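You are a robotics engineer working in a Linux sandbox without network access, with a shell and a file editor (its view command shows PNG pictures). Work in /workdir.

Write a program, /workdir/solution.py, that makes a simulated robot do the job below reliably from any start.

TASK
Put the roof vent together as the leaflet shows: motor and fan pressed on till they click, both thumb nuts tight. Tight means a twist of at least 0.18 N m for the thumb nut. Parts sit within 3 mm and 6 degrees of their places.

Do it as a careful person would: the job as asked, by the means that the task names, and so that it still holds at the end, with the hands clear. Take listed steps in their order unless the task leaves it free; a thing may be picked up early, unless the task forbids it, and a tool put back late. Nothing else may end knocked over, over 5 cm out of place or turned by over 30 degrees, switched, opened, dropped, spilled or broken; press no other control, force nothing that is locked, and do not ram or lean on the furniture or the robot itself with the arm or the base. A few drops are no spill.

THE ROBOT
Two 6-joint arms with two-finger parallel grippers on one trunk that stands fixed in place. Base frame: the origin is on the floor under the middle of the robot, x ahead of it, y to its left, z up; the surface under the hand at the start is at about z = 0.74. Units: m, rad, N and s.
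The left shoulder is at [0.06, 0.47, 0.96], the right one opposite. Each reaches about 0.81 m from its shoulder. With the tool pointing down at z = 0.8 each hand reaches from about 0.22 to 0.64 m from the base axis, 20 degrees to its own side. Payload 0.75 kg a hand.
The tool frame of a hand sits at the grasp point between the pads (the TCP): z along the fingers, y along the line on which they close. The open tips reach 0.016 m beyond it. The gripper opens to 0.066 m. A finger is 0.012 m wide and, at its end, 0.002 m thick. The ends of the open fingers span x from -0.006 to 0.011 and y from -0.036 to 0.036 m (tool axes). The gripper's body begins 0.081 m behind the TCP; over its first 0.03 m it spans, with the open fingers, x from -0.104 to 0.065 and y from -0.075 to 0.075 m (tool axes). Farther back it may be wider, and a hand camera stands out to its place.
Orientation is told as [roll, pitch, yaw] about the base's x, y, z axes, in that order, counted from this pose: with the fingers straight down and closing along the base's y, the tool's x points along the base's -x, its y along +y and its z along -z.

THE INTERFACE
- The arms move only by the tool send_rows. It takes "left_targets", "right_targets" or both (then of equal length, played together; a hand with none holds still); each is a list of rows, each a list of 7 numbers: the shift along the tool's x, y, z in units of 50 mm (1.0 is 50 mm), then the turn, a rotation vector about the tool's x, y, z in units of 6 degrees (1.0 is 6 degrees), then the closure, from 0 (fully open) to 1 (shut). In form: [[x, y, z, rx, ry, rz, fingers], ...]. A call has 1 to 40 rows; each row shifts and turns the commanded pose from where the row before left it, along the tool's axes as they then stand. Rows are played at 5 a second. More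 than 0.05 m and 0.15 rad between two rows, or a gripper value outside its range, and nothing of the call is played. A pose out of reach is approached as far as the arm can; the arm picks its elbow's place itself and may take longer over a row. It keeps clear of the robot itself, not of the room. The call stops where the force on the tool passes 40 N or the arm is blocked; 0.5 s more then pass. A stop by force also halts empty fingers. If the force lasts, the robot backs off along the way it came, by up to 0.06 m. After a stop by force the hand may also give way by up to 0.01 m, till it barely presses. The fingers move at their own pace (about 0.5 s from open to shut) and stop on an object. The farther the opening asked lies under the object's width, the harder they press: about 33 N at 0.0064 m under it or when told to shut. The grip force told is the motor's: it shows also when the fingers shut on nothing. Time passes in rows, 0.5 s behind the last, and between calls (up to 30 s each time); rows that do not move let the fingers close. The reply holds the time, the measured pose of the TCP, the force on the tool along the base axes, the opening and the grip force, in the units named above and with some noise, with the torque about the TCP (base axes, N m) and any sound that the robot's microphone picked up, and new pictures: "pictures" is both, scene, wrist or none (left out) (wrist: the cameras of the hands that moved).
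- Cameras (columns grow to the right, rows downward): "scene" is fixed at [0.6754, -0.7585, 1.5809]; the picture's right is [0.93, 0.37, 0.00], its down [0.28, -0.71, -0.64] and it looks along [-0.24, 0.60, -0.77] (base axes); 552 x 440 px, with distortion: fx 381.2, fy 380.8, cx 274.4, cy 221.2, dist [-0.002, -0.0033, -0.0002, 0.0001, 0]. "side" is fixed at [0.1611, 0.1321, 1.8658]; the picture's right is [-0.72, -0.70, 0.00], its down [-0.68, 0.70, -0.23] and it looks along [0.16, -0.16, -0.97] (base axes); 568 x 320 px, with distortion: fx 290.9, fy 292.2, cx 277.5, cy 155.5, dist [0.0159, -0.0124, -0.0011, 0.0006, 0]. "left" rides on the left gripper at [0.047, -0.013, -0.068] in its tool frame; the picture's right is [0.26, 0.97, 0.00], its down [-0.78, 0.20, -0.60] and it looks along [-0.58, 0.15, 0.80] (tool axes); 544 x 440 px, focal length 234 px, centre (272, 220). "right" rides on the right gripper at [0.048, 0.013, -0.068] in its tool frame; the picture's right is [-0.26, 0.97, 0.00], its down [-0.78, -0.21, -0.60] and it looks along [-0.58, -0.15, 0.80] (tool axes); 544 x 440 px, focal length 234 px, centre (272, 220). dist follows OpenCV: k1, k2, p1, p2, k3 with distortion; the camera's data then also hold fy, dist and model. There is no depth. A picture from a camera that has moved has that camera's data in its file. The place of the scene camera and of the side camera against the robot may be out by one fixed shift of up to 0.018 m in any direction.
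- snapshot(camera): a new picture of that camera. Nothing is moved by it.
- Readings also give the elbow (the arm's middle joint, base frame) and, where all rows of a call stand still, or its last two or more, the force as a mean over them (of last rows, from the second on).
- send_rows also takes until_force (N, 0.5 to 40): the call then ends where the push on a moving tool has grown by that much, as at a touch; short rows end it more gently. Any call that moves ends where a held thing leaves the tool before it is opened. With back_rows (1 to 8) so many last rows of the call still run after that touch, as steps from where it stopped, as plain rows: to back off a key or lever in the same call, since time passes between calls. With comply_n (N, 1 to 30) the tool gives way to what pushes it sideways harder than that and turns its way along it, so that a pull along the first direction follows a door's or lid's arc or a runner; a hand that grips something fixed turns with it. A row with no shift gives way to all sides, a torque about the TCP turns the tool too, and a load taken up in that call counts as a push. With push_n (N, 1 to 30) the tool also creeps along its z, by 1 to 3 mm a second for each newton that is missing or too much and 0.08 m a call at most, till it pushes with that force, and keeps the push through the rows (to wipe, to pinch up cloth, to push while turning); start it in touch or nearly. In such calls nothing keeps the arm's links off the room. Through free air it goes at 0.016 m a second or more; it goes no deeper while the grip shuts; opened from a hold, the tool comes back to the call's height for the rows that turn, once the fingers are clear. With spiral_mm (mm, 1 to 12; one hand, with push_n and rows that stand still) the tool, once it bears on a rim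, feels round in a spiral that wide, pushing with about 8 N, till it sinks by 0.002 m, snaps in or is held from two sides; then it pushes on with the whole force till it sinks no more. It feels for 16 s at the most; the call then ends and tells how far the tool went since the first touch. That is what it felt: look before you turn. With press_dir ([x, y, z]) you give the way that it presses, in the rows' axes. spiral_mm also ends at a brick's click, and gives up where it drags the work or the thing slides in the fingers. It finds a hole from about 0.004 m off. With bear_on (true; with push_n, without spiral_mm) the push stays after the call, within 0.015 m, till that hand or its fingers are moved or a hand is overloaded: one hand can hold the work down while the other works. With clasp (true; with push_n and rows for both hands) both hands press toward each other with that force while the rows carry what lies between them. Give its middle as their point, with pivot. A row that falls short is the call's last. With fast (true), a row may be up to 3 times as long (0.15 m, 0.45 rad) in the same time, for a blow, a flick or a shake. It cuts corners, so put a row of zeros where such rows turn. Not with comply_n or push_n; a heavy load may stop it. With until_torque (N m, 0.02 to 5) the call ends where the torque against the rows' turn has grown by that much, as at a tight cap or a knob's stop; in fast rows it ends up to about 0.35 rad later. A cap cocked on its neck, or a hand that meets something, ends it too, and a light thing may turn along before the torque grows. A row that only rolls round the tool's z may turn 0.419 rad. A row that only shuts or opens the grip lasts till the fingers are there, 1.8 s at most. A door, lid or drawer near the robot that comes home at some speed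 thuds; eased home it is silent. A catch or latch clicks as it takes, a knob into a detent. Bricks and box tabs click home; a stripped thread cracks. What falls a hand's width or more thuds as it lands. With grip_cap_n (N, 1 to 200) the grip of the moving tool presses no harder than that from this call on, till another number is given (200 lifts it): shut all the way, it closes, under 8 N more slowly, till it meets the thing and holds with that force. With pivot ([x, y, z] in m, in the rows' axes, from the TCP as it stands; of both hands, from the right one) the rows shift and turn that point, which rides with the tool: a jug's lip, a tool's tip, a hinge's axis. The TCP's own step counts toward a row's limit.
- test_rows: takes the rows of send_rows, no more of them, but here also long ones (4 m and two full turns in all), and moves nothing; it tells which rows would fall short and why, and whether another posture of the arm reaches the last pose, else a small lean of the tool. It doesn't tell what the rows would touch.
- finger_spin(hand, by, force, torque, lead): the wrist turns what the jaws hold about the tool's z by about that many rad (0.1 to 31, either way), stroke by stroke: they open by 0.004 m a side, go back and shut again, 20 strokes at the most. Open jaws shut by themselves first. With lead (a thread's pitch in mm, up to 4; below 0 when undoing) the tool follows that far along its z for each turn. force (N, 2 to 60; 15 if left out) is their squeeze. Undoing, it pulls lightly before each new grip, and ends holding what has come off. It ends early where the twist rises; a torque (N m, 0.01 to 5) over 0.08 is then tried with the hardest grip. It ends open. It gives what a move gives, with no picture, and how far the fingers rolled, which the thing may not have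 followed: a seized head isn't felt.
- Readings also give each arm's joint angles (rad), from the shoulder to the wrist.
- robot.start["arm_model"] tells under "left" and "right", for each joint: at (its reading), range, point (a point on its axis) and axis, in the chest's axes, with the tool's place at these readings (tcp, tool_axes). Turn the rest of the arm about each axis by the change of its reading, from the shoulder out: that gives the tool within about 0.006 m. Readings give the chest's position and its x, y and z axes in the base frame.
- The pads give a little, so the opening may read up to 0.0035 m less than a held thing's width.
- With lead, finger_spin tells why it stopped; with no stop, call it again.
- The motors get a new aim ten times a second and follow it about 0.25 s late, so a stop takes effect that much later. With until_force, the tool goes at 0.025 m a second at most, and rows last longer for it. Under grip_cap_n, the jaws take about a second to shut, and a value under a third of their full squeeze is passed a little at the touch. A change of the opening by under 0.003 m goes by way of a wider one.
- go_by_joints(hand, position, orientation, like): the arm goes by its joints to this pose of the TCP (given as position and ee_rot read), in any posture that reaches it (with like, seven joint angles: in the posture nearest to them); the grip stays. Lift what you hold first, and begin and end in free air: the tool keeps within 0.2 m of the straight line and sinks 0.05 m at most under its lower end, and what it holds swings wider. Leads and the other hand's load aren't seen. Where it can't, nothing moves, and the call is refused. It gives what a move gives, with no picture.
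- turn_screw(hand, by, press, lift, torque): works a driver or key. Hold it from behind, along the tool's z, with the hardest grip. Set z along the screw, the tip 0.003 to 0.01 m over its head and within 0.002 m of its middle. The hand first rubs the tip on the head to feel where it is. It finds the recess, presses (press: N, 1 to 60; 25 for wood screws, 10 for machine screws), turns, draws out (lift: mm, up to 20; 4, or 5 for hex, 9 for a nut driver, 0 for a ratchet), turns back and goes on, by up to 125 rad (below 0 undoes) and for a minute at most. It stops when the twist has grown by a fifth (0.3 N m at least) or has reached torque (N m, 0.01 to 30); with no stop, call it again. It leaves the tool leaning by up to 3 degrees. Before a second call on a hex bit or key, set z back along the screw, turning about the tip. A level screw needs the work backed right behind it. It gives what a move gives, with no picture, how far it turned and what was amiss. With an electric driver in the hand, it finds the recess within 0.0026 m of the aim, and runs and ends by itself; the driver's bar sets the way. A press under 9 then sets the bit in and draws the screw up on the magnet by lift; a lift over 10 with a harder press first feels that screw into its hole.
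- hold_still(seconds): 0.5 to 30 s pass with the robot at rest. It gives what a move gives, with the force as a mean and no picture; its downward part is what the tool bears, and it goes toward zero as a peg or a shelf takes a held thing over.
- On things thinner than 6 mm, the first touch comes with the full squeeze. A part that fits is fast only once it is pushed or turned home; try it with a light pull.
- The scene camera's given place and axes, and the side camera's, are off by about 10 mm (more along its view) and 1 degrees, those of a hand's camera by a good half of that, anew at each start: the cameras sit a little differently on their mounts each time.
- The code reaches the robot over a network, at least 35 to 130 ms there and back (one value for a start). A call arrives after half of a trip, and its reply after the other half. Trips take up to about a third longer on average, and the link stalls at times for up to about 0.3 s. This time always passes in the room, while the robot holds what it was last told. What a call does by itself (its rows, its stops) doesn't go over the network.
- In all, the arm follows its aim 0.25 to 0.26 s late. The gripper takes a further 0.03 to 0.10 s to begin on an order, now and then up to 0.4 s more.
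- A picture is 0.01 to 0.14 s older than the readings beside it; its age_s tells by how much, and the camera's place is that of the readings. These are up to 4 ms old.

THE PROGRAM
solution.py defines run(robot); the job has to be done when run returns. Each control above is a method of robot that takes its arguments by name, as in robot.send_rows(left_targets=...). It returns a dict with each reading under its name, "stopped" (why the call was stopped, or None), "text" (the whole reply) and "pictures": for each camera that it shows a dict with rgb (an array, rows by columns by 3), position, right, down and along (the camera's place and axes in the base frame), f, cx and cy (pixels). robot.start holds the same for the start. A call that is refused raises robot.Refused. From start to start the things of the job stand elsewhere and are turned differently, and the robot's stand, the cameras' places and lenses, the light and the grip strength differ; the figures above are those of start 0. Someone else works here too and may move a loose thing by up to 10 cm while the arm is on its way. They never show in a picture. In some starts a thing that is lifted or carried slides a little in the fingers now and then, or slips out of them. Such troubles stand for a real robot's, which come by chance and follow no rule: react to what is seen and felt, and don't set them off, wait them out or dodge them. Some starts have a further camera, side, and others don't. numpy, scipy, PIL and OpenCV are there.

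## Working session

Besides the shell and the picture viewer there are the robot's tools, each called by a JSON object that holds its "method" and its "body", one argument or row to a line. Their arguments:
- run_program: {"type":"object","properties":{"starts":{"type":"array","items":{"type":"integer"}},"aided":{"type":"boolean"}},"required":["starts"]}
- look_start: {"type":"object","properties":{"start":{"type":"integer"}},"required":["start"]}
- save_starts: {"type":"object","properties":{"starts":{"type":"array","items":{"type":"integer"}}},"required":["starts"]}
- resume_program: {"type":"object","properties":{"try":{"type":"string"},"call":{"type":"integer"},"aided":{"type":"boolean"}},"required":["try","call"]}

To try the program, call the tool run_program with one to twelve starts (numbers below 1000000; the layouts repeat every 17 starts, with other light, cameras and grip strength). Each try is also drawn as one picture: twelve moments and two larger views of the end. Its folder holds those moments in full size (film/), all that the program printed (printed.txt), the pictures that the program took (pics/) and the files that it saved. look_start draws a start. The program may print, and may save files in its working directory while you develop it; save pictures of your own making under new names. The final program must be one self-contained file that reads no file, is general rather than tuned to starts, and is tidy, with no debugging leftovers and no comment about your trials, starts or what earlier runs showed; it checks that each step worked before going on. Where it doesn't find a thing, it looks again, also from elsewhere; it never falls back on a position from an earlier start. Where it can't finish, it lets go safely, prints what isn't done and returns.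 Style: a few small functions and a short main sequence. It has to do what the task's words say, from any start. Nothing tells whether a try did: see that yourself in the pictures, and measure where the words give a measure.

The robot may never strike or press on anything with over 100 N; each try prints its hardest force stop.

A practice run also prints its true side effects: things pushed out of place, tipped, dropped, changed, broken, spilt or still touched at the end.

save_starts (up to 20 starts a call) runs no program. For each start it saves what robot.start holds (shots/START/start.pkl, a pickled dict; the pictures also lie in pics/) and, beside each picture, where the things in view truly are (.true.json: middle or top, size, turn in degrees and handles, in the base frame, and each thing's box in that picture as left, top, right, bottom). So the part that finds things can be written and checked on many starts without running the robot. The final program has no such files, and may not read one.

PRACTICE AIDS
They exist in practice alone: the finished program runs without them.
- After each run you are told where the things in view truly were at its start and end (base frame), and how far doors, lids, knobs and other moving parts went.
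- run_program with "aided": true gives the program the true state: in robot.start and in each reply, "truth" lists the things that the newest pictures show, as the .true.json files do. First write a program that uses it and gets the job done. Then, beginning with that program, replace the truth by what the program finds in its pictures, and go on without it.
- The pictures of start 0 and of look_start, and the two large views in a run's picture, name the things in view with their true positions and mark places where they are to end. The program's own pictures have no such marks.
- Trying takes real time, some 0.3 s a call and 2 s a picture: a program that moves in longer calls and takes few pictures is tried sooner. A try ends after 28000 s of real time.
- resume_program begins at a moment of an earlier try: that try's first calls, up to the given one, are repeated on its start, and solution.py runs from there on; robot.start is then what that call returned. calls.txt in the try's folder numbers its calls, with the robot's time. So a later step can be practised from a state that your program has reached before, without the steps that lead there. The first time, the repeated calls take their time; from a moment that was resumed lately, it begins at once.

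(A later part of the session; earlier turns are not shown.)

```bash
cd /workdir; cat src/d_job.py
```

```text
# ---------------------------------------------------------------- finding the parts

# Places on an arm's side of the table that its camera looks at, each with the tool's lean in degrees.
SWEEP = ((0.26, 0.14, -5), (0.42, 0.06, 10), (0.6, 0.17, 15), (0.58, 0.46, 15), (0.42, 0.36, 0), (0.26, 0.42, -15))
# The gap that a load keeps to what it is carried over.
GAP = 0.028


class Scene:
    """The arms and the parts, and the ways of looking at them."""

    def __init__(self, robot):
        self.robot, self.belief = robot, Belief(6 + len(KINDS))
        self.arms = [Arm(robot, side, self.belief) for side in ('left', 'right')]
        self.parts = [Part(self.belief, kind) for kind in KINDS]
        self.base, self.twists = self.parts[0], itertools.cycle((0, 35, -35))

    def missing(self):
        return [part for part in self.parts if not part.known and part not in self.base.fitted]

    def ground(self, points, reach, part=None):
        """For each point, how high the table or the other parts stand within that reach of it, seen from above."""
        tops = np.array([[0, 0, TABLE, 9]] + [
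            [*apply(other.pose(), np.array([x, 0, top])) + [0, 0, radius * norm(other.pose()[:2, 2])], radius]
            for other in self.parts if other.known and other is not part for x, _, radius, _, top, _ in other.bulk])
        near = norm(np.atleast_2d(points)[:, None, :2] - tops[:, :2], axis=2) < tops[:, 3] + reach
        return (near * tops[:, 2]).max(axis=1)

    def travel(self, arm, goal):
        """Takes the hand to the goal, well above all parts on the way."""
        way, other = arm.way(goal), self.arms[arm is self.arms[0]]
        if goal is not arm.rest and norm(other.hand.pose()[:3, 3] - other.rest[:3, 3]) > 0.05:
            self.travel(other, other.rest)
        floor = self.ground(np.array(way)[:, :3, 3], 0.14).max() + 0.045
        for end in () if is_near(way[0], goal) else (way[0], goal):
            if end[2, 3] < floor - 5 * MM:
                arm.move(up(floor - end[2, 3]) @ end)
        arm.move(goal)

    def carry(self, arm, part, goal):
        """Takes the hand with the part to the goal, in steps no higher than the things on the way demand."""
        way, body = arm.way(goal), np.vstack([HULL, part.rims(part.local)])
        least = [tool[2, 3] + (self.ground(points, 0.02, part) - points[:, 2]).max() + GAP
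                 for tool in way for points in [apply(tool, body)]]
        levels = np.r_[way[0][2, 3], np.maximum(least[:-1], least[1:]), goal[2, 3]]
        level, *levels = np.minimum(np.maximum.accumulate(levels), np.maximum.accumulate(levels[::-1])[::-1])
        for tool, wanted in () if is_near(way[0], goal) else zip(way, levels):
            if abs(wanted - level) > 5 * MM:
                arm.move(up(level - tool[2, 3]) @ tool, 0.12)
                arm.move(up(wanted - tool[2, 3]) @ tool, 0.12)
                level = wanted
        arm.move(goal, 0.12)

    def view(self, arm):
        arm.hand.loosen([0.02 * DEG + arm.doubt * 0.5 * DEG] * 6)
        arm.camera.loosen(arm.doubt * np.array([MM] * 3 + [0.2 * DEG] * 3))
        return View(arm.snapshot(), arm.camera, self.parts)

    def look(self, arm, xy, distance, twist=0.0, lean=0.0):
        """A view with that place on the table in the middle of the picture's free half."""
        sight = apply(arm.camera.local, distance * np.array([0, -0.39, 0.92]))
        for lean in lean + np.arange(0, 60, 5) * DEG:
            goal = arm.tool(np.array([*xy, TABLE]), lean, twist=twist) @ pose(-sight)
            if arm.stretch(goal) < 0.98:
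                break
        self.travel(arm, goal)
        return self.view(arm)

    def check(self, arm, *things):
        """Corrects the belief from a picture of these parts; those that stand have to be near their places."""
        view, sightings = self.view(arm), {}
        for thing in things:
            held = thing.parent is arm.hand
            seen, score, _ = view.search_hand(thing) if held else view.search(thing, thing.pose(), 22, 10 * DEG)
            change = inv(thing.pose()) @ seen
            note('  sight', thing.kind, round(score, 2), (change[:3, 3] / MM).round(1), (turn_of(change) / DEG).round())  # DEV
            if score > (0.36 if norm(change[:3, 3]) < 2 * MM else 0.48):
                usual = [0.5 * MM] * 3 + [thing.wobble] * 3 if held else [0.5 * MM, 0.5 * MM, 0, 0, 0, 0.3 * DEG]
                thing.loosen(np.maximum(usual, np.abs(np.r_[change[:3, 3], turn_of(change)])))
                sightings[thing] = seen
            elif not held:
                shot(view, things, 'lost')  # DEV
                raise Lost(thing)
        if sightings:
            view.fit(sightings)
        shot(view, things, 'check')  # DEV

    def candidates(self, view, part):
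        """Where the view may show this part standing on the table: (merit, pose, kind)."""
        spots = [spot for spot in view.spots(part)[:5] if spot[2] > 0.35]
        found = [(view.search(part, on_table(spot[:2], part.yaw), 10), spot[2]) for spot in spots]
        return [(seen.score + 0.2 * colour, seen.pose, part.kind) for seen, colour in found if seen.score > 0.62]

    def lock_on(self, view):
        """Fits the belief to the base and the fingers in this view; that is undone unless the base then suits well."""
        base = self.base
        tries = [view.search(base, on_table(spot[:2], base.yaw), 10) for spot in view.spots(base)[:4]]
        tries += [view.search(base, base.pose(), 40, 15 * DEG)] if base.known else []
        for seen in sorted(tries, key=lambda seen: -seen.evidence)[:2]:
            before = self.belief.copy()
            if not base.known:
                base.stand(seen.pose[:2, 3], yaw_of(seen.pose))
            view.fit({base: seen.pose, **view.find_fingers(3)})
            note('  calibrate', round(seen.score, 2), round(seen.evidence), '->', round(view.match(base, base.pose(), 1).score, 2))  # DEV
            if view.match(base, base.pose(), 1).score > 0.72:
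                return True
            self.belief.restore(before)
        return False

    def calibrate(self, arm):
        """Learns where the arm and its camera truly are from its fingers and from several views of the base."""
        places, misses = ((0.5, 0.05), (0.45, 0.2), (0.45, -0.1), (0.35, 0.05), (0.6, 0.05), (0.5, -0.25)), 0
        xy = self.base.xy if self.base.known else places[0]
        view = self.look(arm, xy, 0.38, lean=15 * DEG)
        view.fit(view.find_fingers(45))
        while not self.lock_on(view):
            misses += 1
            if misses > 2 * len(places):
                raise Trouble('the base is not to be seen')
            view = self.look(arm, places[misses % len(places)], 0.38, misses * 5 * DEG * arm.sign, 15 * DEG)
        for distance, twist, lean in 2 * ((0.33, 0, 10), (0.27, 45, 10), (0.27, -40, 20), (0.24, 10, 0), (0.3, 80, 30)):
            if self.lock_on(self.look(arm, self.base.xy, distance, twist * DEG * arm.sign, lean * DEG)):
                arm.doubt *= 0.3
            if arm.doubt < 0.005:
                break

    def room(self, xy, part):
        """The gap that the part would have to its neighbours at that place."""
        return min([1] + [other.gap(part, xy) for other in self.parts if other.known and other is not part])

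    def is_free(self, xy, part):
        """Whether no other part on the table takes up that place."""
        return all(norm(other.xy - xy) > max(0.85 * (other.radius + part.radius), 0.024)
                   for other in self.parts if other.known and other.parent is None and other is not part)

    def adopt(self, found):
        """Takes the missing parts to stand at the best of the candidates."""
        for merit, seen, kind in sorted(found, key=lambda candidate: -candidate[0]):
            part = next((part for part in self.missing() if part.kind == kind), None)
            if part and self.is_free(seen[:2, 3], part):
                part.stand(seen[:2, 3], part.yaw + wrapped(yaw_of(seen) - part.yaw, PERIOD.get(kind, DEG)))
                note('  found', kind, round(merit, 2), part.xy.round(3), round(part.yaw / DEG))  # DEV

    def sweep(self):
        """Views all over the table, each time with the hands turned another way."""
        twist = next(self.twists)
        return (self.look(arm, (x, y * arm.sign), 0.36, twist * DEG, lean * DEG)
                for arm in self.arms[::-1] for x, y, lean in SWEEP)

    def survey(self):
        """Finds all parts that stand on the table."""
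        found = []
        for _ in range(3):
            for view in self.sweep():
                for part in {part.kind: part for part in self.missing()}.values():
                    found += self.candidates(view, part)
            self.adopt(found)
            if not self.missing():
                return
        raise Trouble('not to be seen: ' + ', '.join(part.kind for part in self.missing()))

    def is_seated(self, view, part, xy):
        """Whether the view shows that the part, let fall at xy, has dropped onto its seat."""
        if part.seat is None or norm((self.base.pose() @ part.seat)[:2, 3] - xy) > 0.04 or not self.lock_on(view):
            return False
        seen = view.search(part, self.base.pose() @ part.seat, 1)
        note('  seat?', round(seen.score, 2), true_of(self.robot, part.kind))  # DEV
        if seen.score > 0.62:
            self.seat(part, yaw_of(seen.pose))
        return part.known

    def seat(self, part, yaw):
        """Takes the part to rest on its seat, turned by that angle."""
        part.reset(self.base, pose(part.seat[:3, 3], (0, 0, yaw - self.base.yaw)), [MM] * 3 + [0.5 * DEG] * 3)
        part.known = True

    def locate(self, part, xy):
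        """Looks round a place from several sides for the part, standing or fallen; tells whether it is there."""
        arm, views = self.arms[int(xy[1] < 0)], []
        for twist in (0, 55, -55):
            view = self.look(arm, xy, 0.32 + 0.6 * part.radius, twist * DEG, 10 * DEG)
            self.adopt([candidate for candidate in self.candidates(view, part) if candidate[0] > 0.82])
            if part.known or self.is_seated(view, part, xy):
                return True
            views.append(view.keep())
        poses = [(hunt(views, part, xy, self.ground(xy, part.radius + 0.02)[0]), 0)]
        poses += [(hunt_on_side(views, part, xy), 0.06)] if part.kind in ('motor', 'spacer') else []
        where, _ = max(poses, key=lambda one: mean_score(views, part, one[0]) + one[1])
        note('  hunted', part.kind, xy.round(3), where[:3, 3].round(3), where[:3, 2].round(2), [float(round(mean_score(views, part, w), 2)) for w in [where] + [p[0] for p in poses]], true_of(self.robot, part.kind))  # DEV
        return mean_score(views, part, where) > 0.47 and self.confirm(arm, part, where)

    def confirm(self, arm, part, where):
        """Whether closer looks also show the fallen part in that pose."""
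        part.lie(where)
        try:
            for twist in (35, -35):
                self.look(arm, part.xy, 0.25 + part.radius, twist * DEG)
                self.check(arm, part)
        except Lost:
            part.known = False
            return False
        note('  located', part.kind, part.pose()[:3, 3].round(3), part.pose()[:3, 2].round(2))  # DEV
        if part.upright and part.pose()[2, 3] < TABLE + 3 * MM:
            part.stand(part.xy)
        return True

    def find(self, part):
        """Looks for a part that has been moved or has fallen: at its last place, then at spots of its colour."""
        part.known = False
        if self.locate(part, part.xy):
            return
        spots = np.vstack([view.spots(part) for view in self.sweep()])
        spots = [spot[:2] for spot in spots[np.argsort(-spots[:, 2])] if self.is_free(spot[:2], part)]
        spots = [xy for k, xy in enumerate(spots) if all(norm(xy - better) > 0.04 for better in spots[:k])]
        note('  spots', np.round(spots, 2).tolist())  # DEV
        if not any(self.locate(part, xy) for xy in spots[:3]):
            raise Lost(part)


# ---------------------------------------------------------------- the job

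SITE = np.array([0.345, 0.0])
# For each part (mm): how high above its underside it is gripped, how wide it is there and how far the hand opens;
# how high above the table it meets its post or stud, and how high it comes to rest.
SIZES = {'base': (45, 18.4, 40, 0, 0), 'screen': (13.5, 32.8, 55, 34.5, 9), 'motor': (17, 35, 57, 35, 27),
         'fan': (20, 20.4, 42, 68, 57.5), 'spacer': (26, 18, 40, 109, 50), 'dome': (39, 27.2, 49, 97, 80),
         'nut': (11, 26.3, 39, 109, 101)}
GRIP, WIDTH, OPEN, MOUTH, SEAT = ({kind: sizes[k] * MM for kind, sizes in SIZES.items()} for k in range(5))
# How high above its goal the hand begins its short steps, and how far past a seat it may feel.
HOVER, OVER = 0.035, 0.008
# The twist that is aimed at and the least that will do (N m), how far the wrist turns each way, and the thread.
FIRM, TIGHT, STROKE = 0.27, 0.21, 2.75
PITCH, NUT_HOME = 1 * MM, 95 * MM


class Job(Scene):
    """The handling of the parts."""

    def __init__(self, robot):
        super().__init__(robot)
        self.site, self.tight = SITE, []

    def obstacles(self, part, point):
        """Points on the rims and sides of all but the part, or pillar, that is gripped at that point."""
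        points = np.vstack([apply(other.pose(), circle(radius, 8 + int(radius / (2 * MM))) + [x, 0, z])
                            for other in self.parts if other.known and (other is self.base or other is not part)
                            for x, _, radius, _, top, _ in other.bulk for z in np.arange(top, 0, -0.03)
                            if radius > 0.02 or norm((apply(other.pose(), np.array([x, 0, 0])) - point)[:2]) > 5 * MM])
        return points[points[:, 2] > point[2] - 7 * MM]

    def grasps(self, arm, part, where, lean, hover=HOVER):
        """The poses of the tool for holding the part when it has that pose, those with most room first."""
        point, swings = apply(where, np.array([0, 0, GRIP[part.kind]])), np.arange(-90, 91, 15) * DEG
        toward = np.arctan2(where[1, 2], where[0, 2])
        if tilt_of(where) > 10 * DEG:
            swings = wrapped(toward - arm.heading(point) + np.arange(0, 360, 15) * DEG)
        tip = pose(point, tilt_of(where) * np.array([-np.sin(toward), np.cos(toward), 0])) @ pose(-point)
        goals = [tip @ arm.tool(point, lean, swing) @ pose(-PAD) for swing in sorted(swings, key=abs)]
        goals = [up(4 * MM * norm(goal[:2, 2])) @ goal for goal in goals if abs(goal[2, 1]) < 0.25 and goal[2, 2] < -0.5]
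        goals = [goal for goal in goals if max(arm.stretch(goal), arm.stretch(up(hover) @ goal)) <= 1
                 and apply(goal, HULL)[:, 2].min() > TABLE + 3 * MM]
        obstacles = self.obstacles(part, point) if goals else None
        gaps = [min(clearance(apply(inv(goal), obstacles), OPEN[part.kind]), 12 * MM) for goal in goals]
< truncated lines 266-346 >
...art.local[:3, 3] / MM).round(1), (part.local[:2, 2] / DEG).round(1))  # DEV

    def release(self, arm, part):
        arm.play([up(4 * MM) @ arm.aim])
        arm.grip(OPEN[part.kind])
        arm.rise(0.045)

    def lower(self, arm, part, target, others, depth):
        """Brings the held part over its target and lowers it; returns how deep it got."""
        def goal():
            return target() @ inv(part.local)

        self.carry(arm, part, up(HOVER + 0.015) @ goal())
        self.check(arm, part, *others)
        arm.move(up(HOVER) @ goal())
        return self.descend(arm, goal, part.local[:3, 3], [part, *others], depth)

    def put_down(self, arm, part, place):
        self.carry(arm, part, up(GAP) @ place @ inv(part.local))
        self.descend(arm, lambda: place @ inv(part.local), part.local[:3, 3], [part], OVER)
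        if tilt_of(place) < DEG:
            part.stand(part.xy)
        else:
            part.lie(part.pose())
        self.release(arm, part)

    def attempt(self, step, part):
        """Does a step with a part; after trouble it lets go, finds the part anew and tries again."""
        for tries_left in range(5, -1, -1):
            try:
                for lost in self.missing():
                    self.find(lost)
                return step(part)
            except (Trouble, self.robot.Refused) as trouble:
                note('TROUBLE', step.__name__, part.kind, trouble)  # DEV
                print('Trouble with the %s: %s' % (part.kind, trouble))
                self.let_go()
                if not tries_left:
                    raise
                lost = trouble.part if isinstance(trouble, Lost) else part
                (lost.parent or lost).known = False

    def let_go(self):
        """Puts back what is held, opens the hands and takes them up, clear of the parts."""
        for arm in self.arms:
            for part in [part for part in self.parts if part.known and part.parent is arm.hand]:
                with contextlib.suppress(Trouble):
                    if arm.hand.opening > WIDTH[part.kind] / 2:
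                        self.put_down(arm, part, part.origin)
                part.stand(part.xy)
                part.known = False
            if arm.closure == 1:
                arm.grip(arm.hand.opening + 0.013)
            with contextlib.suppress(Trouble):
                if arm.hand.pose()[2, 3] < TABLE + 0.2:
                    arm.rise(0.06)

    # ---- making room

    def off_the_way(self, part, xy):
        """The gap that the part would have at that place to the base on its way to the site."""
        return gap_to_line(xy, self.base.xy, self.site) - part.radius - self.base.radius

    def plan_shift(self, part, suits=lambda end: True, rest=on_table):
        """Like plan, for the way to a free place that suits, near the arms and out of the base's way."""
        def room(xy):
            return min(self.room(xy, part), self.off_the_way(part, xy) - 0.02, 2 * (xy[0] - part.radius - 0.25), 0.06)

        spots = [np.array([x, y]) for x in np.arange(0.29, 0.56, 0.02) for y in np.arange(-0.56, 0.57, 0.02)]
        spots = [xy for xy in spots if room(xy) > 0.02]
        spots.sort(key=lambda xy: norm(xy - part.xy) + xy[0] - 5 * room(xy))
        ends = list(itertools.islice(filter(suits, map(rest, spots)), 30))
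        return ends and self.plan(part, part.pose(), ends)

    def plan_laying(self, part):
        """Like plan, for the way of a part on its side to a place and direction in which it can be stood up."""
        return tilt_of(part.pose()) > 60 * DEG and self.plan_shift(
            part, lambda end: self.plan(part, end, [on_table(end[:2, 3])]),
            lambda xy: on_table(xy, -120 * DEG * np.sign(xy[1])) @ part.on_side)

    def transfer(self, part, plan):
        if not plan:
            raise Trouble('there is no way to move the ' + part.kind)
        arm, first, last, end = plan
        note('SHIFT', part.kind, part.xy.round(3), end[:2, 3].round(2), arm.side, 'lean', round(np.arcsin(-first[2, 0]) / DEG), round(np.arcsin(-last[2, 0]) / DEG), round(tilt_of(end) / DEG))  # DEV
        self.lift(arm, part, first)
        self.put_down(arm, part, end @ pose(turn=(0, 0, yaw_of(inv(end) @ last @ part.local))))

    def shift(self, part, plan=None):
        """Stands the part at a better place; if need be, it is first laid there, or a neighbour is moved away."""
        for _ in range(4):
            plan = plan or self.plan_shift(part)
            if plan:
                return self.transfer(part, plan)
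            laying = self.plan_laying(part)
            near = [other for other in self.parts[1:]
                    if other.known and other is not part and part.gap(other, other.xy) < 0.06]
            if laying or not near:
                self.transfer(part, laying)
            else:
                other = min(near, key=lambda other: part.gap(other, other.xy))
                self.transfer(other, self.plan_shift(other, lambda end: part.gap(other, end[:2, 3]) > 0.1))
        raise Trouble('the %s could not be stood up' % part.kind)

    def stud(self, side):
        return apply(self.base.pose(), np.array([side * STUD, 0, 0]))

    def base_is_handy(self):
        """Whether the base stands crosswise, with its middle in reach of both arms and each stud in reach of one."""
        def reaches(arm, side, lean):
            return arm.stretch(arm.tool(self.stud(side) + [0, 0, 0.17], lean)) < 0.99

        return (abs(np.cos(self.base.yaw)) < 0.6 and all(reaches(arm, 0, 6 * DEG) for arm in self.arms)
                and all(any(reaches(arm, side, 0) for arm in self.arms) for side in (-1, 1)))

    def drag(self, base):
        """Slides the pillar that is farther from its place at the site some way toward it."""
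        left = 1 if np.sin(base.yaw) > 0 else -1
        ways = {side: np.r_[SITE + [0, STUD * side * left], TABLE] - self.stud(side) for side in (-1, 1)}
        for side in sorted(ways, key=lambda side: -norm(ways[side])):
            way = ways[side] * min(1, 0.1 / norm(ways[side]))
            plan = self.plan(base, pose(self.stud(side)), [pose(self.stud(side) + way)], hover=0)
            if plan:
                break
        else:
            raise Trouble('there is no way to move the base')
        arm, first, *_ = plan
        note('DRAG', arm.side, side, base.xy.round(3), round(base.yaw / DEG), way.round(3), 'lean', round(np.arcsin(-first[2, 0]) / DEG))  # DEV
        self.pick(arm, base, first)
        here = arm.hand.pose()
        swing = arm.heading(here[:3, 3] + way) - arm.heading(here[:3, 3])
        arm.move(placed(pose(turn=(0, 0, swing)) @ here, here[:3, 3] + way), 0.05)
        arm.play([arm.aim] * 4)
        arm.grip(OPEN['base'])
        arm.rise(0.09)
        self.find(base)

    def bring_base(self):
        """Clears a way for the base and slides it, by one pillar and the other, to where both arms reach it."""
        for _ in range(12):
            self.site = self.base.xy if self.base_is_handy() else SITE
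            for part in sorted(self.parts[1:], key=lambda part: -norm(part.xy - self.base.xy)):
                if part.known and (self.off_the_way(part, part.xy) < 0.025 or part.xy[0] < 0.26):
                    self.attempt(self.shift, part)
            if self.base_is_handy():
                return
            self.attempt(self.drag, self.base)
        raise Trouble('the base would not come within reach')

    # ---- putting together

    def side_for(self, part):
        """Where on the base the part goes: 0 is the post; of a pair, the left one takes the left stud."""
        for twin in self.parts:
            if twin.kind == part.kind and twin is not part:
                away = -twin.local[0, 3] if twin in self.base.fitted else np.sin(self.base.yaw) * (part.xy - twin.xy)[1]
                return 1 if away > 0 else -1
        return 0

    def plan_fit(self, part, side):
        """Like plan, for the way to the part's seat; if there is none, the part is first moved to a better place."""
        def way_from(at, most=8, turn=None):
            return self.plan(part, at, [seat], MOUTH[part.kind] - SEAT[part.kind] + HOVER, most, turn)

        seat = pose(self.stud(side) + [0, 0, SEAT[part.kind]])
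        for _ in range(3):
            plan = part.upright and way_from(part.pose(), 24, self.base.yaw - part.yaw if part.kind == 'dome' else None)
            if plan:
                return plan
            self.shift(part, self.plan_shift(part, lambda end: way_from(pose((0.02, 0, 0)) @ end)))
        raise Trouble('the %s cannot be brought to its place' % part.kind)

    def fit(self, part):
        if part.parent is not self.base or part.kind in CLICKING:
            self.put_on(part)
        self.base.absorb(part)

    def put_on(self, part):
        """Puts the part on its post or stud, feels that it is seated, and presses it home if it is to click."""
        base, kind, side = self.base, part.kind, self.side_for(part)
        mouth, seat = MOUTH[kind], SEAT[kind]
        if kind != 'nut' and norm(base.xy - self.site) > 0.03:
            self.bring_base()
        arm, first, last, _ = self.plan_fit(part, side)
        local = inv(first) @ part.pose()
        yaw = yaw_of(inv(base.pose()) @ last @ local)
        yaw -= wrapped(yaw, np.pi) * (kind == 'dome')
        part.seat = pose((side * STUD, 0, seat), (0, 0, yaw))
        note('FIT', kind, side, arm.side, 'lean', round(np.arcsin(-first[2, 0]) / DEG))  # DEV
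        self.travel(arm, base.pose() @ pose((side * STUD, 0, mouth + 0.02), (0, 0, yaw)) @ inv(local))
        self.check(arm, base)
        self.lift(arm, part, part.pose() @ inv(local))
        heard = len(arm.sounds)
        for count in range(4):
            aside = 0.8 * MM * np.sqrt(count) * np.array([np.cos(2.4 * count), np.sin(2.4 * count)])
            place = pose((side * STUD + aside[0], aside[1], mouth), (0, 0, yaw))
            depth = self.lower(arm, part, lambda: base.pose() @ place, [base] * (kind != 'dome'), mouth - seat + OVER)
            note('  depth', round(depth / MM, 1), 'of', round((mouth - seat) / MM), [t for t in true_of(self.robot, kind) if t[0][2] > .755], true_of(self.robot, 'base'))  # DEV
            if 'snap' in arm.sounds[heard:] or abs(mouth - depth - seat) < 4 * MM:
                break
            arm.rise(max(depth, 0) + 0.025)
        else:
            raise Trouble('the %s would not go on' % kind)
        self.seat(part, part.yaw)
        if kind in CLICKING:
            self.click(arm, part, heard)
        self.release(arm, part)
        if arm.sounds[heard:][-1:] == ['pop']:
            raise Trouble('the %s came loose again' % kind)

    def click(self, arm, part, heard):
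        """Presses the held part, harder each time, until it clicks."""
        for force in range(4, 33, 4):
            if arm.sounds[heard:][-1:] == ['snap']:
                return
            arm.press(force)
        raise Trouble('the %s did not click' % part.kind)

    def tighten(self, nut):
        """Runs the nut down stroke by stroke until it holds against the twist asked, also from a fresh grip."""
        def goal():
            return placed(tool, nut.pose()[:3, 3] + [0, 0, GRIP['nut']]) @ pose(-PAD)

        arm = min(self.arms, key=lambda arm: norm(nut.pose()[:3, 3] - arm.shoulder))
        tool = arm.tool(nut.pose()[:3, 3])
        tool = tool @ pose(turn=(0, 0, -STROKE - arm.spin * arm.joints_for(tool)[5]))
        self.pick(arm, nut, goal())
        twists = [self.stroke(arm, nut, 0)]
        while len(twists) < 2 or min(twists[-2:]) < TIGHT:
            if len(twists) > 13 or nut.local[2, 3] < NUT_HOME - 3 * MM:
                raise Trouble('a nut does not get tight')
            self.release(arm, nut)
            self.base.loosen([2 * MM, 2 * MM, 0, 0, 0, 1.5 * DEG])
            arm.move(up(0.022) @ goal())
            self.close_on(arm, nut, goal)
            twists.append(self.stroke(arm, nut, twists[-1]))
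            note('  stroke', np.round(twists[-1], 2), round(np.median(arm.idle or [0]), 3), round(nut.local[2, 3] / MM, 1), true_of(self.robot, 'nut'), true_of(self.robot, 'base'))  # DEV
        self.release(arm, nut)
        if nut.local[2, 3] < NUT_HOME + 2.5 * MM and 'crack' not in arm.sounds:
            self.tight.append(nut)

    def stroke(self, arm, nut, before):
        """Turns the held nut till it is firm or the wrist is at its end; returns the twist that it bore."""
        strains, careful = [], 4 * (before > 0.09)
        arm.relax()
        while len(strains) < 20 and abs(arm.hand.opening - WIDTH['nut']) < 2.5 * MM:
            start = arm.spin * arm.hand.joints[5]
            free_run = (nut.local[2, 3] - NUT_HOME - 0.4 * MM) / PITCH * 2 * np.pi
            if start > STROKE - 0.05:
                break
            if careful or free_run < 0.25:
                arm.roll(min(3 * DEG if careful else 12 * DEG, STROKE - start), 0.06)
                careful = max(careful - 1, 0)
            elif arm.roll(min(1.9, free_run, STROKE - start), 0.07, until_torque=0.15):
                arm.idle.append(arm.twist)
            else:
                careful = 8
            nut.local = up(-PITCH * (arm.spin * arm.hand.joints[5] - start) / (2 * np.pi)) @ nut.local
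            strain = arm.twist - np.median(arm.idle or [0.15])
            note('   roll', round(arm.hand.joints[5] / DEG), round(arm.twist, 2), arm.hand.opening, arm.reply[arm.side + '_force'])  # DEV
            if strain > FIRM:
                return strain
            if strain > 0.09:
                strains, careful = strains + [strain], 4
        return np.percentile(strains or [0], 75)

    # ---- beginning and end

    def get_ready(self):
        """Finds all parts and brings the base to where it can be worked on."""
        for arm in self.arms:
            arm.jump(arm.rest)
        for arm in self.arms:
            self.calibrate(arm)
        self.survey()
        save(self, 'survey')  # DEV
        self.bring_base()
        save(self, 'base')  # DEV

    def withdraw(self):
        with contextlib.suppress(Trouble, self.robot.Refused):
            self.let_go()
            for arm in self.arms:
                self.travel(arm, arm.rest)

    def left_to_do(self):
        return (['fit the ' + part.kind for part in self.parts[1:] if part not in self.base.fitted]
                + ['tighten a nut' for part in self.parts if part.kind == 'nut' and part not in self.tight])


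def run(robot):
    job = Job(robot)
    job.start0 = robot.start  # DEV
    try:
        job.get_ready()
        for part in job.parts[1:]:
            job.attempt(job.fit, part)
            save(job, 'step%d' % len(job.base.fitted))  # DEV
        for nut in job.parts[-2:]:
            job.attempt(job.tighten, nut)
    except (Trouble, robot.Refused) as trouble:
        print('Stopped:', trouble)
    job.withdraw()
    print('Not done: ' + ', '.join(job.left_to_do()) if job.left_to_do() else 'The vent is put together.')
```

```bash
cd /workdir; sed -n 255,350p src/d_job.py
```

```text
        point, swings = apply(where, np.array([0, 0, GRIP[part.kind]])), np.arange(-90, 91, 15) * DEG
        toward = np.arctan2(where[1, 2], where[0, 2])
        if tilt_of(where) > 10 * DEG:
            swings = wrapped(toward - arm.heading(point) + np.arange(0, 360, 15) * DEG)
        tip = pose(point, tilt_of(where) * np.array([-np.sin(toward), np.cos(toward), 0])) @ pose(-point)
        goals = [tip @ arm.tool(point, lean, swing) @ pose(-PAD) for swing in sorted(swings, key=abs)]
        goals = [up(4 * MM * norm(goal[:2, 2])) @ goal for goal in goals if abs(goal[2, 1]) < 0.25 and goal[2, 2] < -0.5]
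        goals = [goal for goal in goals if max(arm.stretch(goal), arm.stretch(up(hover) @ goal)) <= 1
                 and apply(goal, HULL)[:, 2].min() > TABLE + 3 * MM]
        obstacles = self.obstacles(part, point) if goals else None
        gaps = [min(clearance(apply(inv(goal), obstacles), OPEN[part.kind]), 12 * MM) for goal in goals]
        return [goals[k] for k in np.argsort(np.negative(gaps), kind='stable') if gaps[k] > 3 * MM]

    def plan(self, part, start, ends, hover=HOVER, most=132, turn=None):
        """An arm that can hold the part, with one grip, in the start's pose and in one of the ends', leaning little.

        With turn, the part is to be turned by that much or half a turn more. Returns the arm, its poses and the end."""
        leans = np.arange(-most, most + 1, 4) * DEG
        for lean in sorted(leans, key=lambda lean: abs(abs(lean - DEG) - tilt_of(ends[0]))):
            for arm in sorted(self.arms, key=lambda arm: norm((start + ends[0])[:3, 3] - 2 * arm.shoulder)):
                firsts = [first for first in self.grasps(arm, part, start, lean) if first[2, 2] < -0.7]
                for end in ends:
                    for last in self.grasps(arm, part, end, lean, hover) if firsts else ():
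                        suited = [first for first in firsts
                                  if turn is None or abs(wrapped(yaw_of(last @ inv(first)) - turn, np.pi)) < 8 * DEG]
                        while suited and not arm.can_take(suited[0]):
                            firsts = [first for first in firsts if first is not suited[0]]
                            suited.pop(0)
                        if suited and arm.can_take(last):
                            return arm, suited[0], last, end
        return None

    def descend(self, arm, goal, point, things, depth=0.0):
        """Lowers that point of the tool in short steps, guided by pictures, to the goal and as much deeper.

        Stopped well short of that depth, it feels round for a way on. Returns how far below the goal it got."""
        next_look, wiggles, pushes, heard = np.inf, [2.5 * MM, 3.5 * MM], [], len(arm.sounds)
        for _ in range(70):
            height = (apply(arm.hand.pose(), point) - apply(goal(), point))[2]
            pushes.append(arm.push)
            stopped = arm.push > np.median(pushes[:9]) + 5.5
            note('   down', ((apply(goal(), point) - apply(arm.hand.pose(), point)) / MM).round(1), (turn_of(goal() @ inv(arm.hand.pose())) / DEG).round(1), arm.reply[arm.side + '_force'])  # DEV
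            if stopped and wiggles and OVER - depth < height - 3.5 * MM < 0 and not arm.sounds[heard:]:
                note('  wiggle', round(-height / MM, 1))  # DEV
                arm.wiggle(wiggles.pop(0))
                continue
            if height + depth < 1.5 * MM or stopped or arm.sounds[heard:]:
                break
            if 6 * MM < height < next_look:
                next_look = 0.6 * height
                self.check(arm, *things)
            arm.steer(goal(), point, min(3 * MM, height + depth))
        return -height

    def close_on(self, arm, part, goal):
        """Lowers the open hand round the part and shuts it."""
        seen_as = part if part.known else self.base
        self.descend(arm, goal, PAD, [seen_as])
        self.check(arm, seen_as)
        for count in range(8):
            miss = apply(inv(arm.hand.pose()) @ goal(), PAD) - PAD
            if (np.abs(miss) < np.array([1.5, 2.5, 2.5]) * MM * (1 + count / 7)).all():
                break
            arm.steer(goal(), PAD, np.clip(miss[2], -3 * MM, 3 * MM))
        else:
            raise Trouble('the hand did not get round the ' + part.kind)
        arm.grip(0)
        note('  width', arm.hand.opening, 'miss', (miss / MM).round(1), count)  # DEV
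        if abs(arm.hand.opening - WIDTH[part.kind]) > 2.5 * MM:
            raise Trouble('the hand missed the ' + part.kind)

    def pick(self, arm, part, tool):
        """Grips the part where the tool at that pose holds it, and with the tool turned so."""
        def goal():
            return placed(tool, apply(part.pose(), point)) @ pose(-PAD)

        point = apply(inv(part.pose()) @ tool, PAD)
        arm.closure = 1 - OPEN[part.kind] / 0.066
        self.travel(arm, up(0.06) @ goal())
        self.check(arm, part if part.known else self.base)
        arm.move(up(HOVER) @ goal())
        self.close_on(arm, part, goal)

    def lift(self, arm, part, tool):
        """Picks the part up and looks how it lies in the hand."""
        self.pick(arm, part, tool)
        if part.parent is None:
            part.origin = part.pose()
        part.attach(arm.hand, [MM] * 3 + [2 * part.wobble] * 3)
        self.check(arm, part)
        arm.rise(GAP)
        note('  held', (part.local[:3, 3] / MM).round(1), (part.local[:2, 2] / DEG).round(1))  # DEV

    def release(self, arm, part):
        arm.play([up(4 * MM) @ arm.aim])
        arm.grip(OPEN[part.kind])
```

```bash
cd /workdir; cat src/a_model.py
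```

```text
"""Puts the roof vent together with two arms, guided by the hand cameras."""
import collections
import contextlib
import itertools
import re
import types

import cv2
import numpy as np
from scipy.spatial.transform import Rotation

inv, norm = np.linalg.inv, np.linalg.norm
MM, DEG = 0.001, np.pi / 180
TABLE = 0.74
STUD = 0.082

# Each part is a stack of tubes: (offset, bore, radius, bottom, top) in mm, and the edges that show:
# t and b are the top and bottom rims, i and j those of the bore, s the sides.
TUBES = {
    'base': [(0, 59.7, 100, 0, 6.8, 't'), (0, 59.75, 63.9, 3.5, 35.1, 'tij'), (0, 0, 12, 3.5, 34.5, 't'),
             (-82, 0, 9.5, 7, 49.8, 'ts'), (82, 0, 9.5, 7, 49.8, 'ts'),
             (-82, 0, 3, 50, 109, 's'), (82, 0, 3, 50, 109, 's')],
    'dome': [(0, 0, 105.9, 0, 12, 'tb'), (0, 0, 45, 12, 28, ''), (0, 0, 13.65, 28, 49, 't'),
             (-82, 0, 3.6, 12, 14.9, 't'), (82, 0, 3.6, 12, 14.9, 't')],
    'screen': [(0, 51.5, 57.1, 0, 3.9, 'tbi'), (0, 12.3, 51.5, 0, 3, ''), (0, 12.3, 16.7, 4, 18, 'tis')],
    'motor': [(0, 12.3, 17.7, 0, 7, 'tbj'), (0, 0, 17.7, 7, 27.2, 'ts'), (0, 0, 16, 27.2, 29.9, 't'),
              (0, 0, 2.4, 30, 41, 's')],
    'fan': [(0, 0, 10.2, 12, 25.5, 'ts')],
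    'spacer': [(0, 4, 9.25, 0, 40, 'tibs')],
    'nut': [(0, 2.9, 13.3, 5, 15, 'tib')],
}
# Corners of one fan blade, and of one finger in the tool frame, counted from its pad (mm).
BLADE = np.array([[9.7, -3.9, 0.5], [50.3, -17.2, 1], [53.8, 0, 6.5], [50.3, 17.2, 11.5], [9.7, 3.9, 10]])
FINGER = np.array([[8, 1.9, 16.9], [13.5, 13.7, -10], [8, 0.1, 16.9], [-1.7, 0.1, 16.9], [-18.5, 4.6, -30],
                   [-29, 7.5, -60], [17, 5, -30], [17, 21, -26]])
KNUCKLE = np.array([[16, 5, -24], [16, 19, -24], [25, 7, -42], [26, 25, -42], [25, 8, -55], [21, 35, -58],
                    [-29, 8, -60]])
# How a part looks from above: colour, at which height, between which radii, and where the table begins (mm).
LOOKS = {'base': ('white', 7, 68, 96, 106), 'dome': ('white', 12, 0, 100, 114), 'screen': ('dark', 3, 18, 53, 62),
         'motor': ('grey', 28, 0, 14, 40), 'fan': ('blue', 8, 0, 25, 60), 'spacer': ('dark', 20, 0, 7, 30),
         'nut': ('dark', 11, 0, 10, 20)}
# The turn after which a part that is not round looks the same again.
PERIOD = {'base': 180 * DEG, 'dome': 180 * DEG, 'fan': 72 * DEG}
# The parts in the leaflet's order, and those that click home.
KINDS = ('base', 'screen', 'motor', 'fan', 'spacer', 'spacer', 'dome', 'nut', 'nut')
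CLICKING = ('motor', 'fan')


class Trouble(Exception):
    """A step did not work."""


class Lost(Trouble):
    """A part is not where it was."""

    def __init__(self, part):
        super().__init__('the %s is not where it was' % part.kind)
        self.part = part


# ---------------------------------------------------------------- poses

def pose(position=(0, 0, 0), turn=(0, 0, 0)):
    matrix = np.eye(4)
    matrix[:3, :3] = cv2.Rodrigues(np.array(turn, float))[0]
    matrix[:3, 3] = position
    return matrix


def placed(matrix, position):
    """The same orientation at another position."""
    return pose(position - matrix[:3, 3]) @ matrix


def turn_of(matrix):
    return Rotation.from_matrix(matrix[:3, :3]).as_rotvec()


def apply(matrix, points):
    return points @ matrix[:3, :3].T + matrix[:3, 3]


def adjoint(matrix):
    """Turns a small shift and turn of a frame into a twist about the origin."""
    axes = matrix[:3, :3]
    return np.block([[axes, np.cross(matrix[:3, 3], axes.T).T], [np.zeros((3, 3)), axes]])


def on_table(xy, yaw=0.0):
    return pose((*xy, TABLE), (0, 0, yaw))


def up(height):
    return pose((0, 0, height))


def yaw_of(matrix):
    return np.arctan2(matrix[1, 0], matrix[0, 0])


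def tilt_of(matrix):
    return np.arctan2(norm(matrix[:2, 2]), matrix[2, 2])


def wrapped(angle, period=2 * np.pi):
    return (angle + period / 2) % period - period / 2


def is_near(one, other):
    """Whether two poses differ by little but their heights."""
    return norm((one - other)[:2, 3]) < 0.012 and norm(turn_of(inv(one) @ other)) < 10 * DEG


def gap_to_line(xy, start, end):
    way = end - start
    return norm(xy - start - way * np.clip((xy - start) @ way / (way @ way + 1e-12), 0, 1))


def circle(radius, count):
    angle = np.linspace(0, 2 * np.pi, count, endpoint=False)
    return np.c_[radius * np.cos(angle), radius * np.sin(angle), np.zeros(count)]


def segment(start, end, count):
    """Points along a straight edge, each with the edge's direction."""
    share = np.linspace(0, 1, count + 2)[1:-1, None]
    return np.c_[start + share * (end - start), np.tile((end - start) / norm(end - start), (count, 1))]


# ---------------------------------------------------------------- what the robot believes

class Belief:
    """The frames of the arms and parts, with one covariance of all their errors."""

    def __init__(self, size):
        self.frames = []
        self.cov = np.eye(6 * size)

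    def nudge(self, step):
        for frame in self.frames:
            frame.nudge(step[frame.cols])

    def copy(self):
        return self.cov.copy(), [dict(vars(frame)) for frame in self.frames]

    def restore(self, copy):
        self.cov = copy[0]
        for frame, values in zip(self.frames, copy[1]):
            vars(frame).update(values)


class Frame:
    """A pose that rides on a parent frame and has six uncertain numbers."""

    def __init__(self, belief, parent, local, spread):
        self.belief, self.cols = belief, np.arange(6) + 6 * len(belief.frames)
        belief.frames.append(self)
        self.reset(parent, local, spread)

    def reset(self, parent, local, spread):
        self.parent, self.local = parent, local
        self.belief.cov[self.cols] = self.belief.cov[:, self.cols] = 0
        self.loosen(spread)

    def loosen(self, spread):
        self.belief.cov[self.cols, self.cols] += np.square(spread)

    def pose(self):
        return self.parent.pose() @ self.local if self.parent else self.local

    def twists(self):
        return adjoint(self.pose())

    def motion(self):
        """How the frame moves with each uncertain number of the belief."""
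        motion = self.parent.motion() if self.parent else np.zeros((6, len(self.belief.cov)))
        motion[:, self.cols] = self.twists()
        return motion

    def nudge(self, step):
        self.local = self.local @ pose(step[:3], step[3:])

    def attach(self, parent, spread):
        """Hands the frame over to another parent without moving it."""
        where, change = self.pose(), np.eye(len(self.belief.cov))
        change[self.cols] = inv(adjoint(where)) @ (self.motion() - parent.motion())
        self.belief.cov = change @ self.belief.cov @ change.T
        self.parent, self.local = parent, inv(parent.pose()) @ where
        self.loosen(spread)


class Hand(Frame):
    """The tool frame of an arm; its uncertain numbers are the offsets of the six joints."""

    def __init__(self, belief, model, chest):
        turning = [0, 1, 3, 4, 5, 6]
        origin = np.array(model['point'][1])
        self.mounting = pose(chest + origin)
        self.axes = [np.array(model['axis'][j]) / norm(model['axis'][j]) for j in turning]
        self.points = np.array(model['point'])[turning] - origin
        self.zero = np.array(model['at'])[turning]
        self.tool = pose(model['tcp'] - origin, turn_of(np.transpose(model['tool_axes'])))
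        self.joints, self.offsets, self.opening = self.zero.copy(), np.zeros(6), 0.0
        shoulder = Frame(belief, None, self.mounting, [6 * MM] * 3 + [0.4 * DEG] * 3)
        super().__init__(belief, shoulder, self.tool, [2.5 * DEG] * 6)
        self.fingers = [Finger(self, side) for side in (-1, 1)]

    def chain(self, joints):
        """The tool's pose and the joints' twists in the shoulder's frame."""
        link, twists = np.eye(4), []
        for axis, point, angle in zip(self.axes, self.points, joints - self.zero):
            along = link[:3, :3] @ axis
            twists.append(np.r_[np.cross(apply(link, point), along), along])
            link = link @ pose(point, axis * angle) @ pose(-point)
        return link @ self.tool, np.transpose(twists)

    def solve(self, goal, joints):
        """The joint angles, near the given ones, that put the tool at a pose in the shoulder's frame."""
        for _ in range(40):
            tool, twists = self.chain(joints)
            miss = inv(tool) @ goal
            miss, moves = np.r_[miss[:3, 3], turn_of(miss)], adjoint(inv(tool)) @ twists
            if norm(miss) < 1e-6:
                break
            step = np.linalg.solve(moves.T @ moves + 1e-6 * np.eye(6), moves.T @ miss)
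            joints = joints + step / max(1, np.abs(step).max() / 0.3)
        return joints

    def twists(self):
        return adjoint(self.parent.pose()) @ self.chain(self.joints + self.offsets)[1]

    def nudge(self, step):
        self.offsets = self.offsets + step
        self.local = self.chain(self.joints + self.offsets)[0]


class Finger:
    """One finger of a hand, as its camera sees it."""

    def __init__(self, hand, side):
        self.hand, self.side, self.pose, self.motion = hand, side, hand.pose, hand.motion

    def plates(self):
        return [(piece * MM + [0, self.hand.opening / 2, 0]) * [1, self.side, 1] for piece in (FINGER, KNUCKLE)]

    def edges(self, eye):
        corner = self.plates()[0]
        return np.vstack([segment(corner[a], corner[b], count) for a, b, count in ((0, 1, 14), (2, 3, 6), (3, 4, 20))])


class Part(Frame):
    """One part of the vent; its frame is in the middle of its underside."""

    def __init__(self, belief, kind):
        super().__init__(belief, None, np.eye(4), [1] * 6)
        self.kind, self.known, self.looks, self.origin, self.seat = kind, False, LOOKS[kind], None, None
        self.wobble = 0.05 * DEG if kind == 'nut' else 0.7 * DEG  # how far one picture may change its tilt in the hand
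        self.own, self.fitted = [(*np.multiply(tube[:5], MM), tube[5]) for tube in TUBES[kind]], []

    @property
    def tubes(self):
        return self.own + [(x + dx, bore, radius, bottom + dz, top + dz, shown)
                           for part in self.fitted for dx, _, dz in [part.local[:3, 3]]
                           for x, bore, radius, bottom, top, shown in part.bulk]

    @property
    def bulk(self):
        return self.tubes + [(0, 0, 54 * MM, 0, 12 * MM, '')] * (self.kind == 'fan')

    @property
    def radius(self):
        return max(tube[2] for tube in self.bulk)

    @property
    def height(self):
        return max(tube[4] for tube in self.bulk)

    @property
    def on_side(self):
        """The part's pose when it lies on its side with its middle over the origin."""
        return pose((self.height / 2, 0, self.radius), (0, -90 * DEG, 0))

    def rims(self, where):
        """Points round the tops and bottoms of the part's tubes if it has that pose."""
        return apply(where, np.vstack([circle(radius, 8 + int(radius / (2 * MM))) + [x, 0, z]
                                       for x, _, radius, *ends, _ in self.bulk for z in ends]))

    @property
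    def upright(self):
        return tilt_of(self.pose()) < 4 * DEG

    @property
    def xy(self):
        return self.pose()[:2, 3]

    @property
    def yaw(self):
        return yaw_of(self.pose())

    def gap(self, other, xy):
        """The gap that the other part would have to this one at that place."""
        return norm(self.xy - xy) - self.radius - other.radius

    def stand(self, xy, yaw=None):
        """Takes the part to stand upright on the table near this place."""
        self.reset(None, on_table(xy, self.yaw if yaw is None else yaw),
                   [20 * MM, 20 * MM, 0.1 * MM, 0.05 * DEG, 0.05 * DEG, 10 * DEG])
        self.known = True

    def lie(self, where):
        """Takes the part to lie or lean in about that pose."""
        self.reset(None, where, [5 * MM] * 3 + [8 * DEG] * 3)
        self.known = True

    def absorb(self, part):
        """From now on the fitted part is seen as a piece of this one."""
        part.known = False
        self.fitted.append(part)
        if part.kind == 'dome':
            self.looks = ('white', part.looks[1] + part.local[2, 3] / MM, *part.looks[2:])

    def plates(self):
        count = 5 if self.kind == 'fan' else 0
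        return [apply(pose(turn=(0, 0, 72 * DEG * k)), BLADE * MM) for k in range(count)]

    def edges(self, eye):
        """Points on the edges that may show from the eye, each with the edge's direction."""
        edges = [segment(a, b, 6) for blade in self.plates() for a, b in zip(blade, blade[1:])]
        for x, bore, radius, bottom, top, shown in self.tubes:
            rims = {'t': (radius, top), 'b': (radius, bottom), 'i': (bore, top), 'j': (bore, bottom)}
            for size, z in [rims[key] for key in shown if key in rims]:
                ring = circle(1, int(np.clip(size / MM * 2.5, 12, 120)))
                edges.append(np.c_[size * ring + [x, 0, z], np.cross([0, 0, 1], ring)])
            away = np.hypot(eye[0] - x, eye[1])
            for side in (-1, 1) if 's' in shown and away > radius else ():
                angle = np.arctan2(eye[1], eye[0] - x) + side * np.arccos(radius / away)
                foot = np.array([x + radius * np.cos(angle), radius * np.sin(angle), bottom])
                edges.append(segment(foot, foot + [0, 0, top - bottom], int((top - bottom) / (3.5 * MM))))
        return np.vstack(edges)

    def hides(self, where, points, eye):
        """Which points lie behind this part if it has that pose, seen from the eye."""
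        own, skin = inv(where), 0.1 * MM
        points = apply(own, points)
        ray, hidden = apply(own, eye) - points, np.zeros(len(points), bool)
        for x, bore, radius, bottom, top, _ in self.tubes:
            ends = (np.array([[bottom + skin], [top - skin]]) - points[:, 2]) / (ray[:, 2] + 1e-12)
            first, last = np.clip(np.sort(ends, axis=0), 0, 1)
            start, way = points[:, :2] - [x, 0], ray[:, :2]
            nearest = np.clip(-(start * way).sum(1) / ((way * way).sum(1) + 1e-12), first, last)
            at_first, at_last, at_nearest = (norm(start + way * t[:, None], axis=1) for t in (first, last, nearest))
            hidden |= (last > first) & (at_nearest < radius - skin) & (np.maximum(at_first, at_last) > bore + skin)
        return hidden
```

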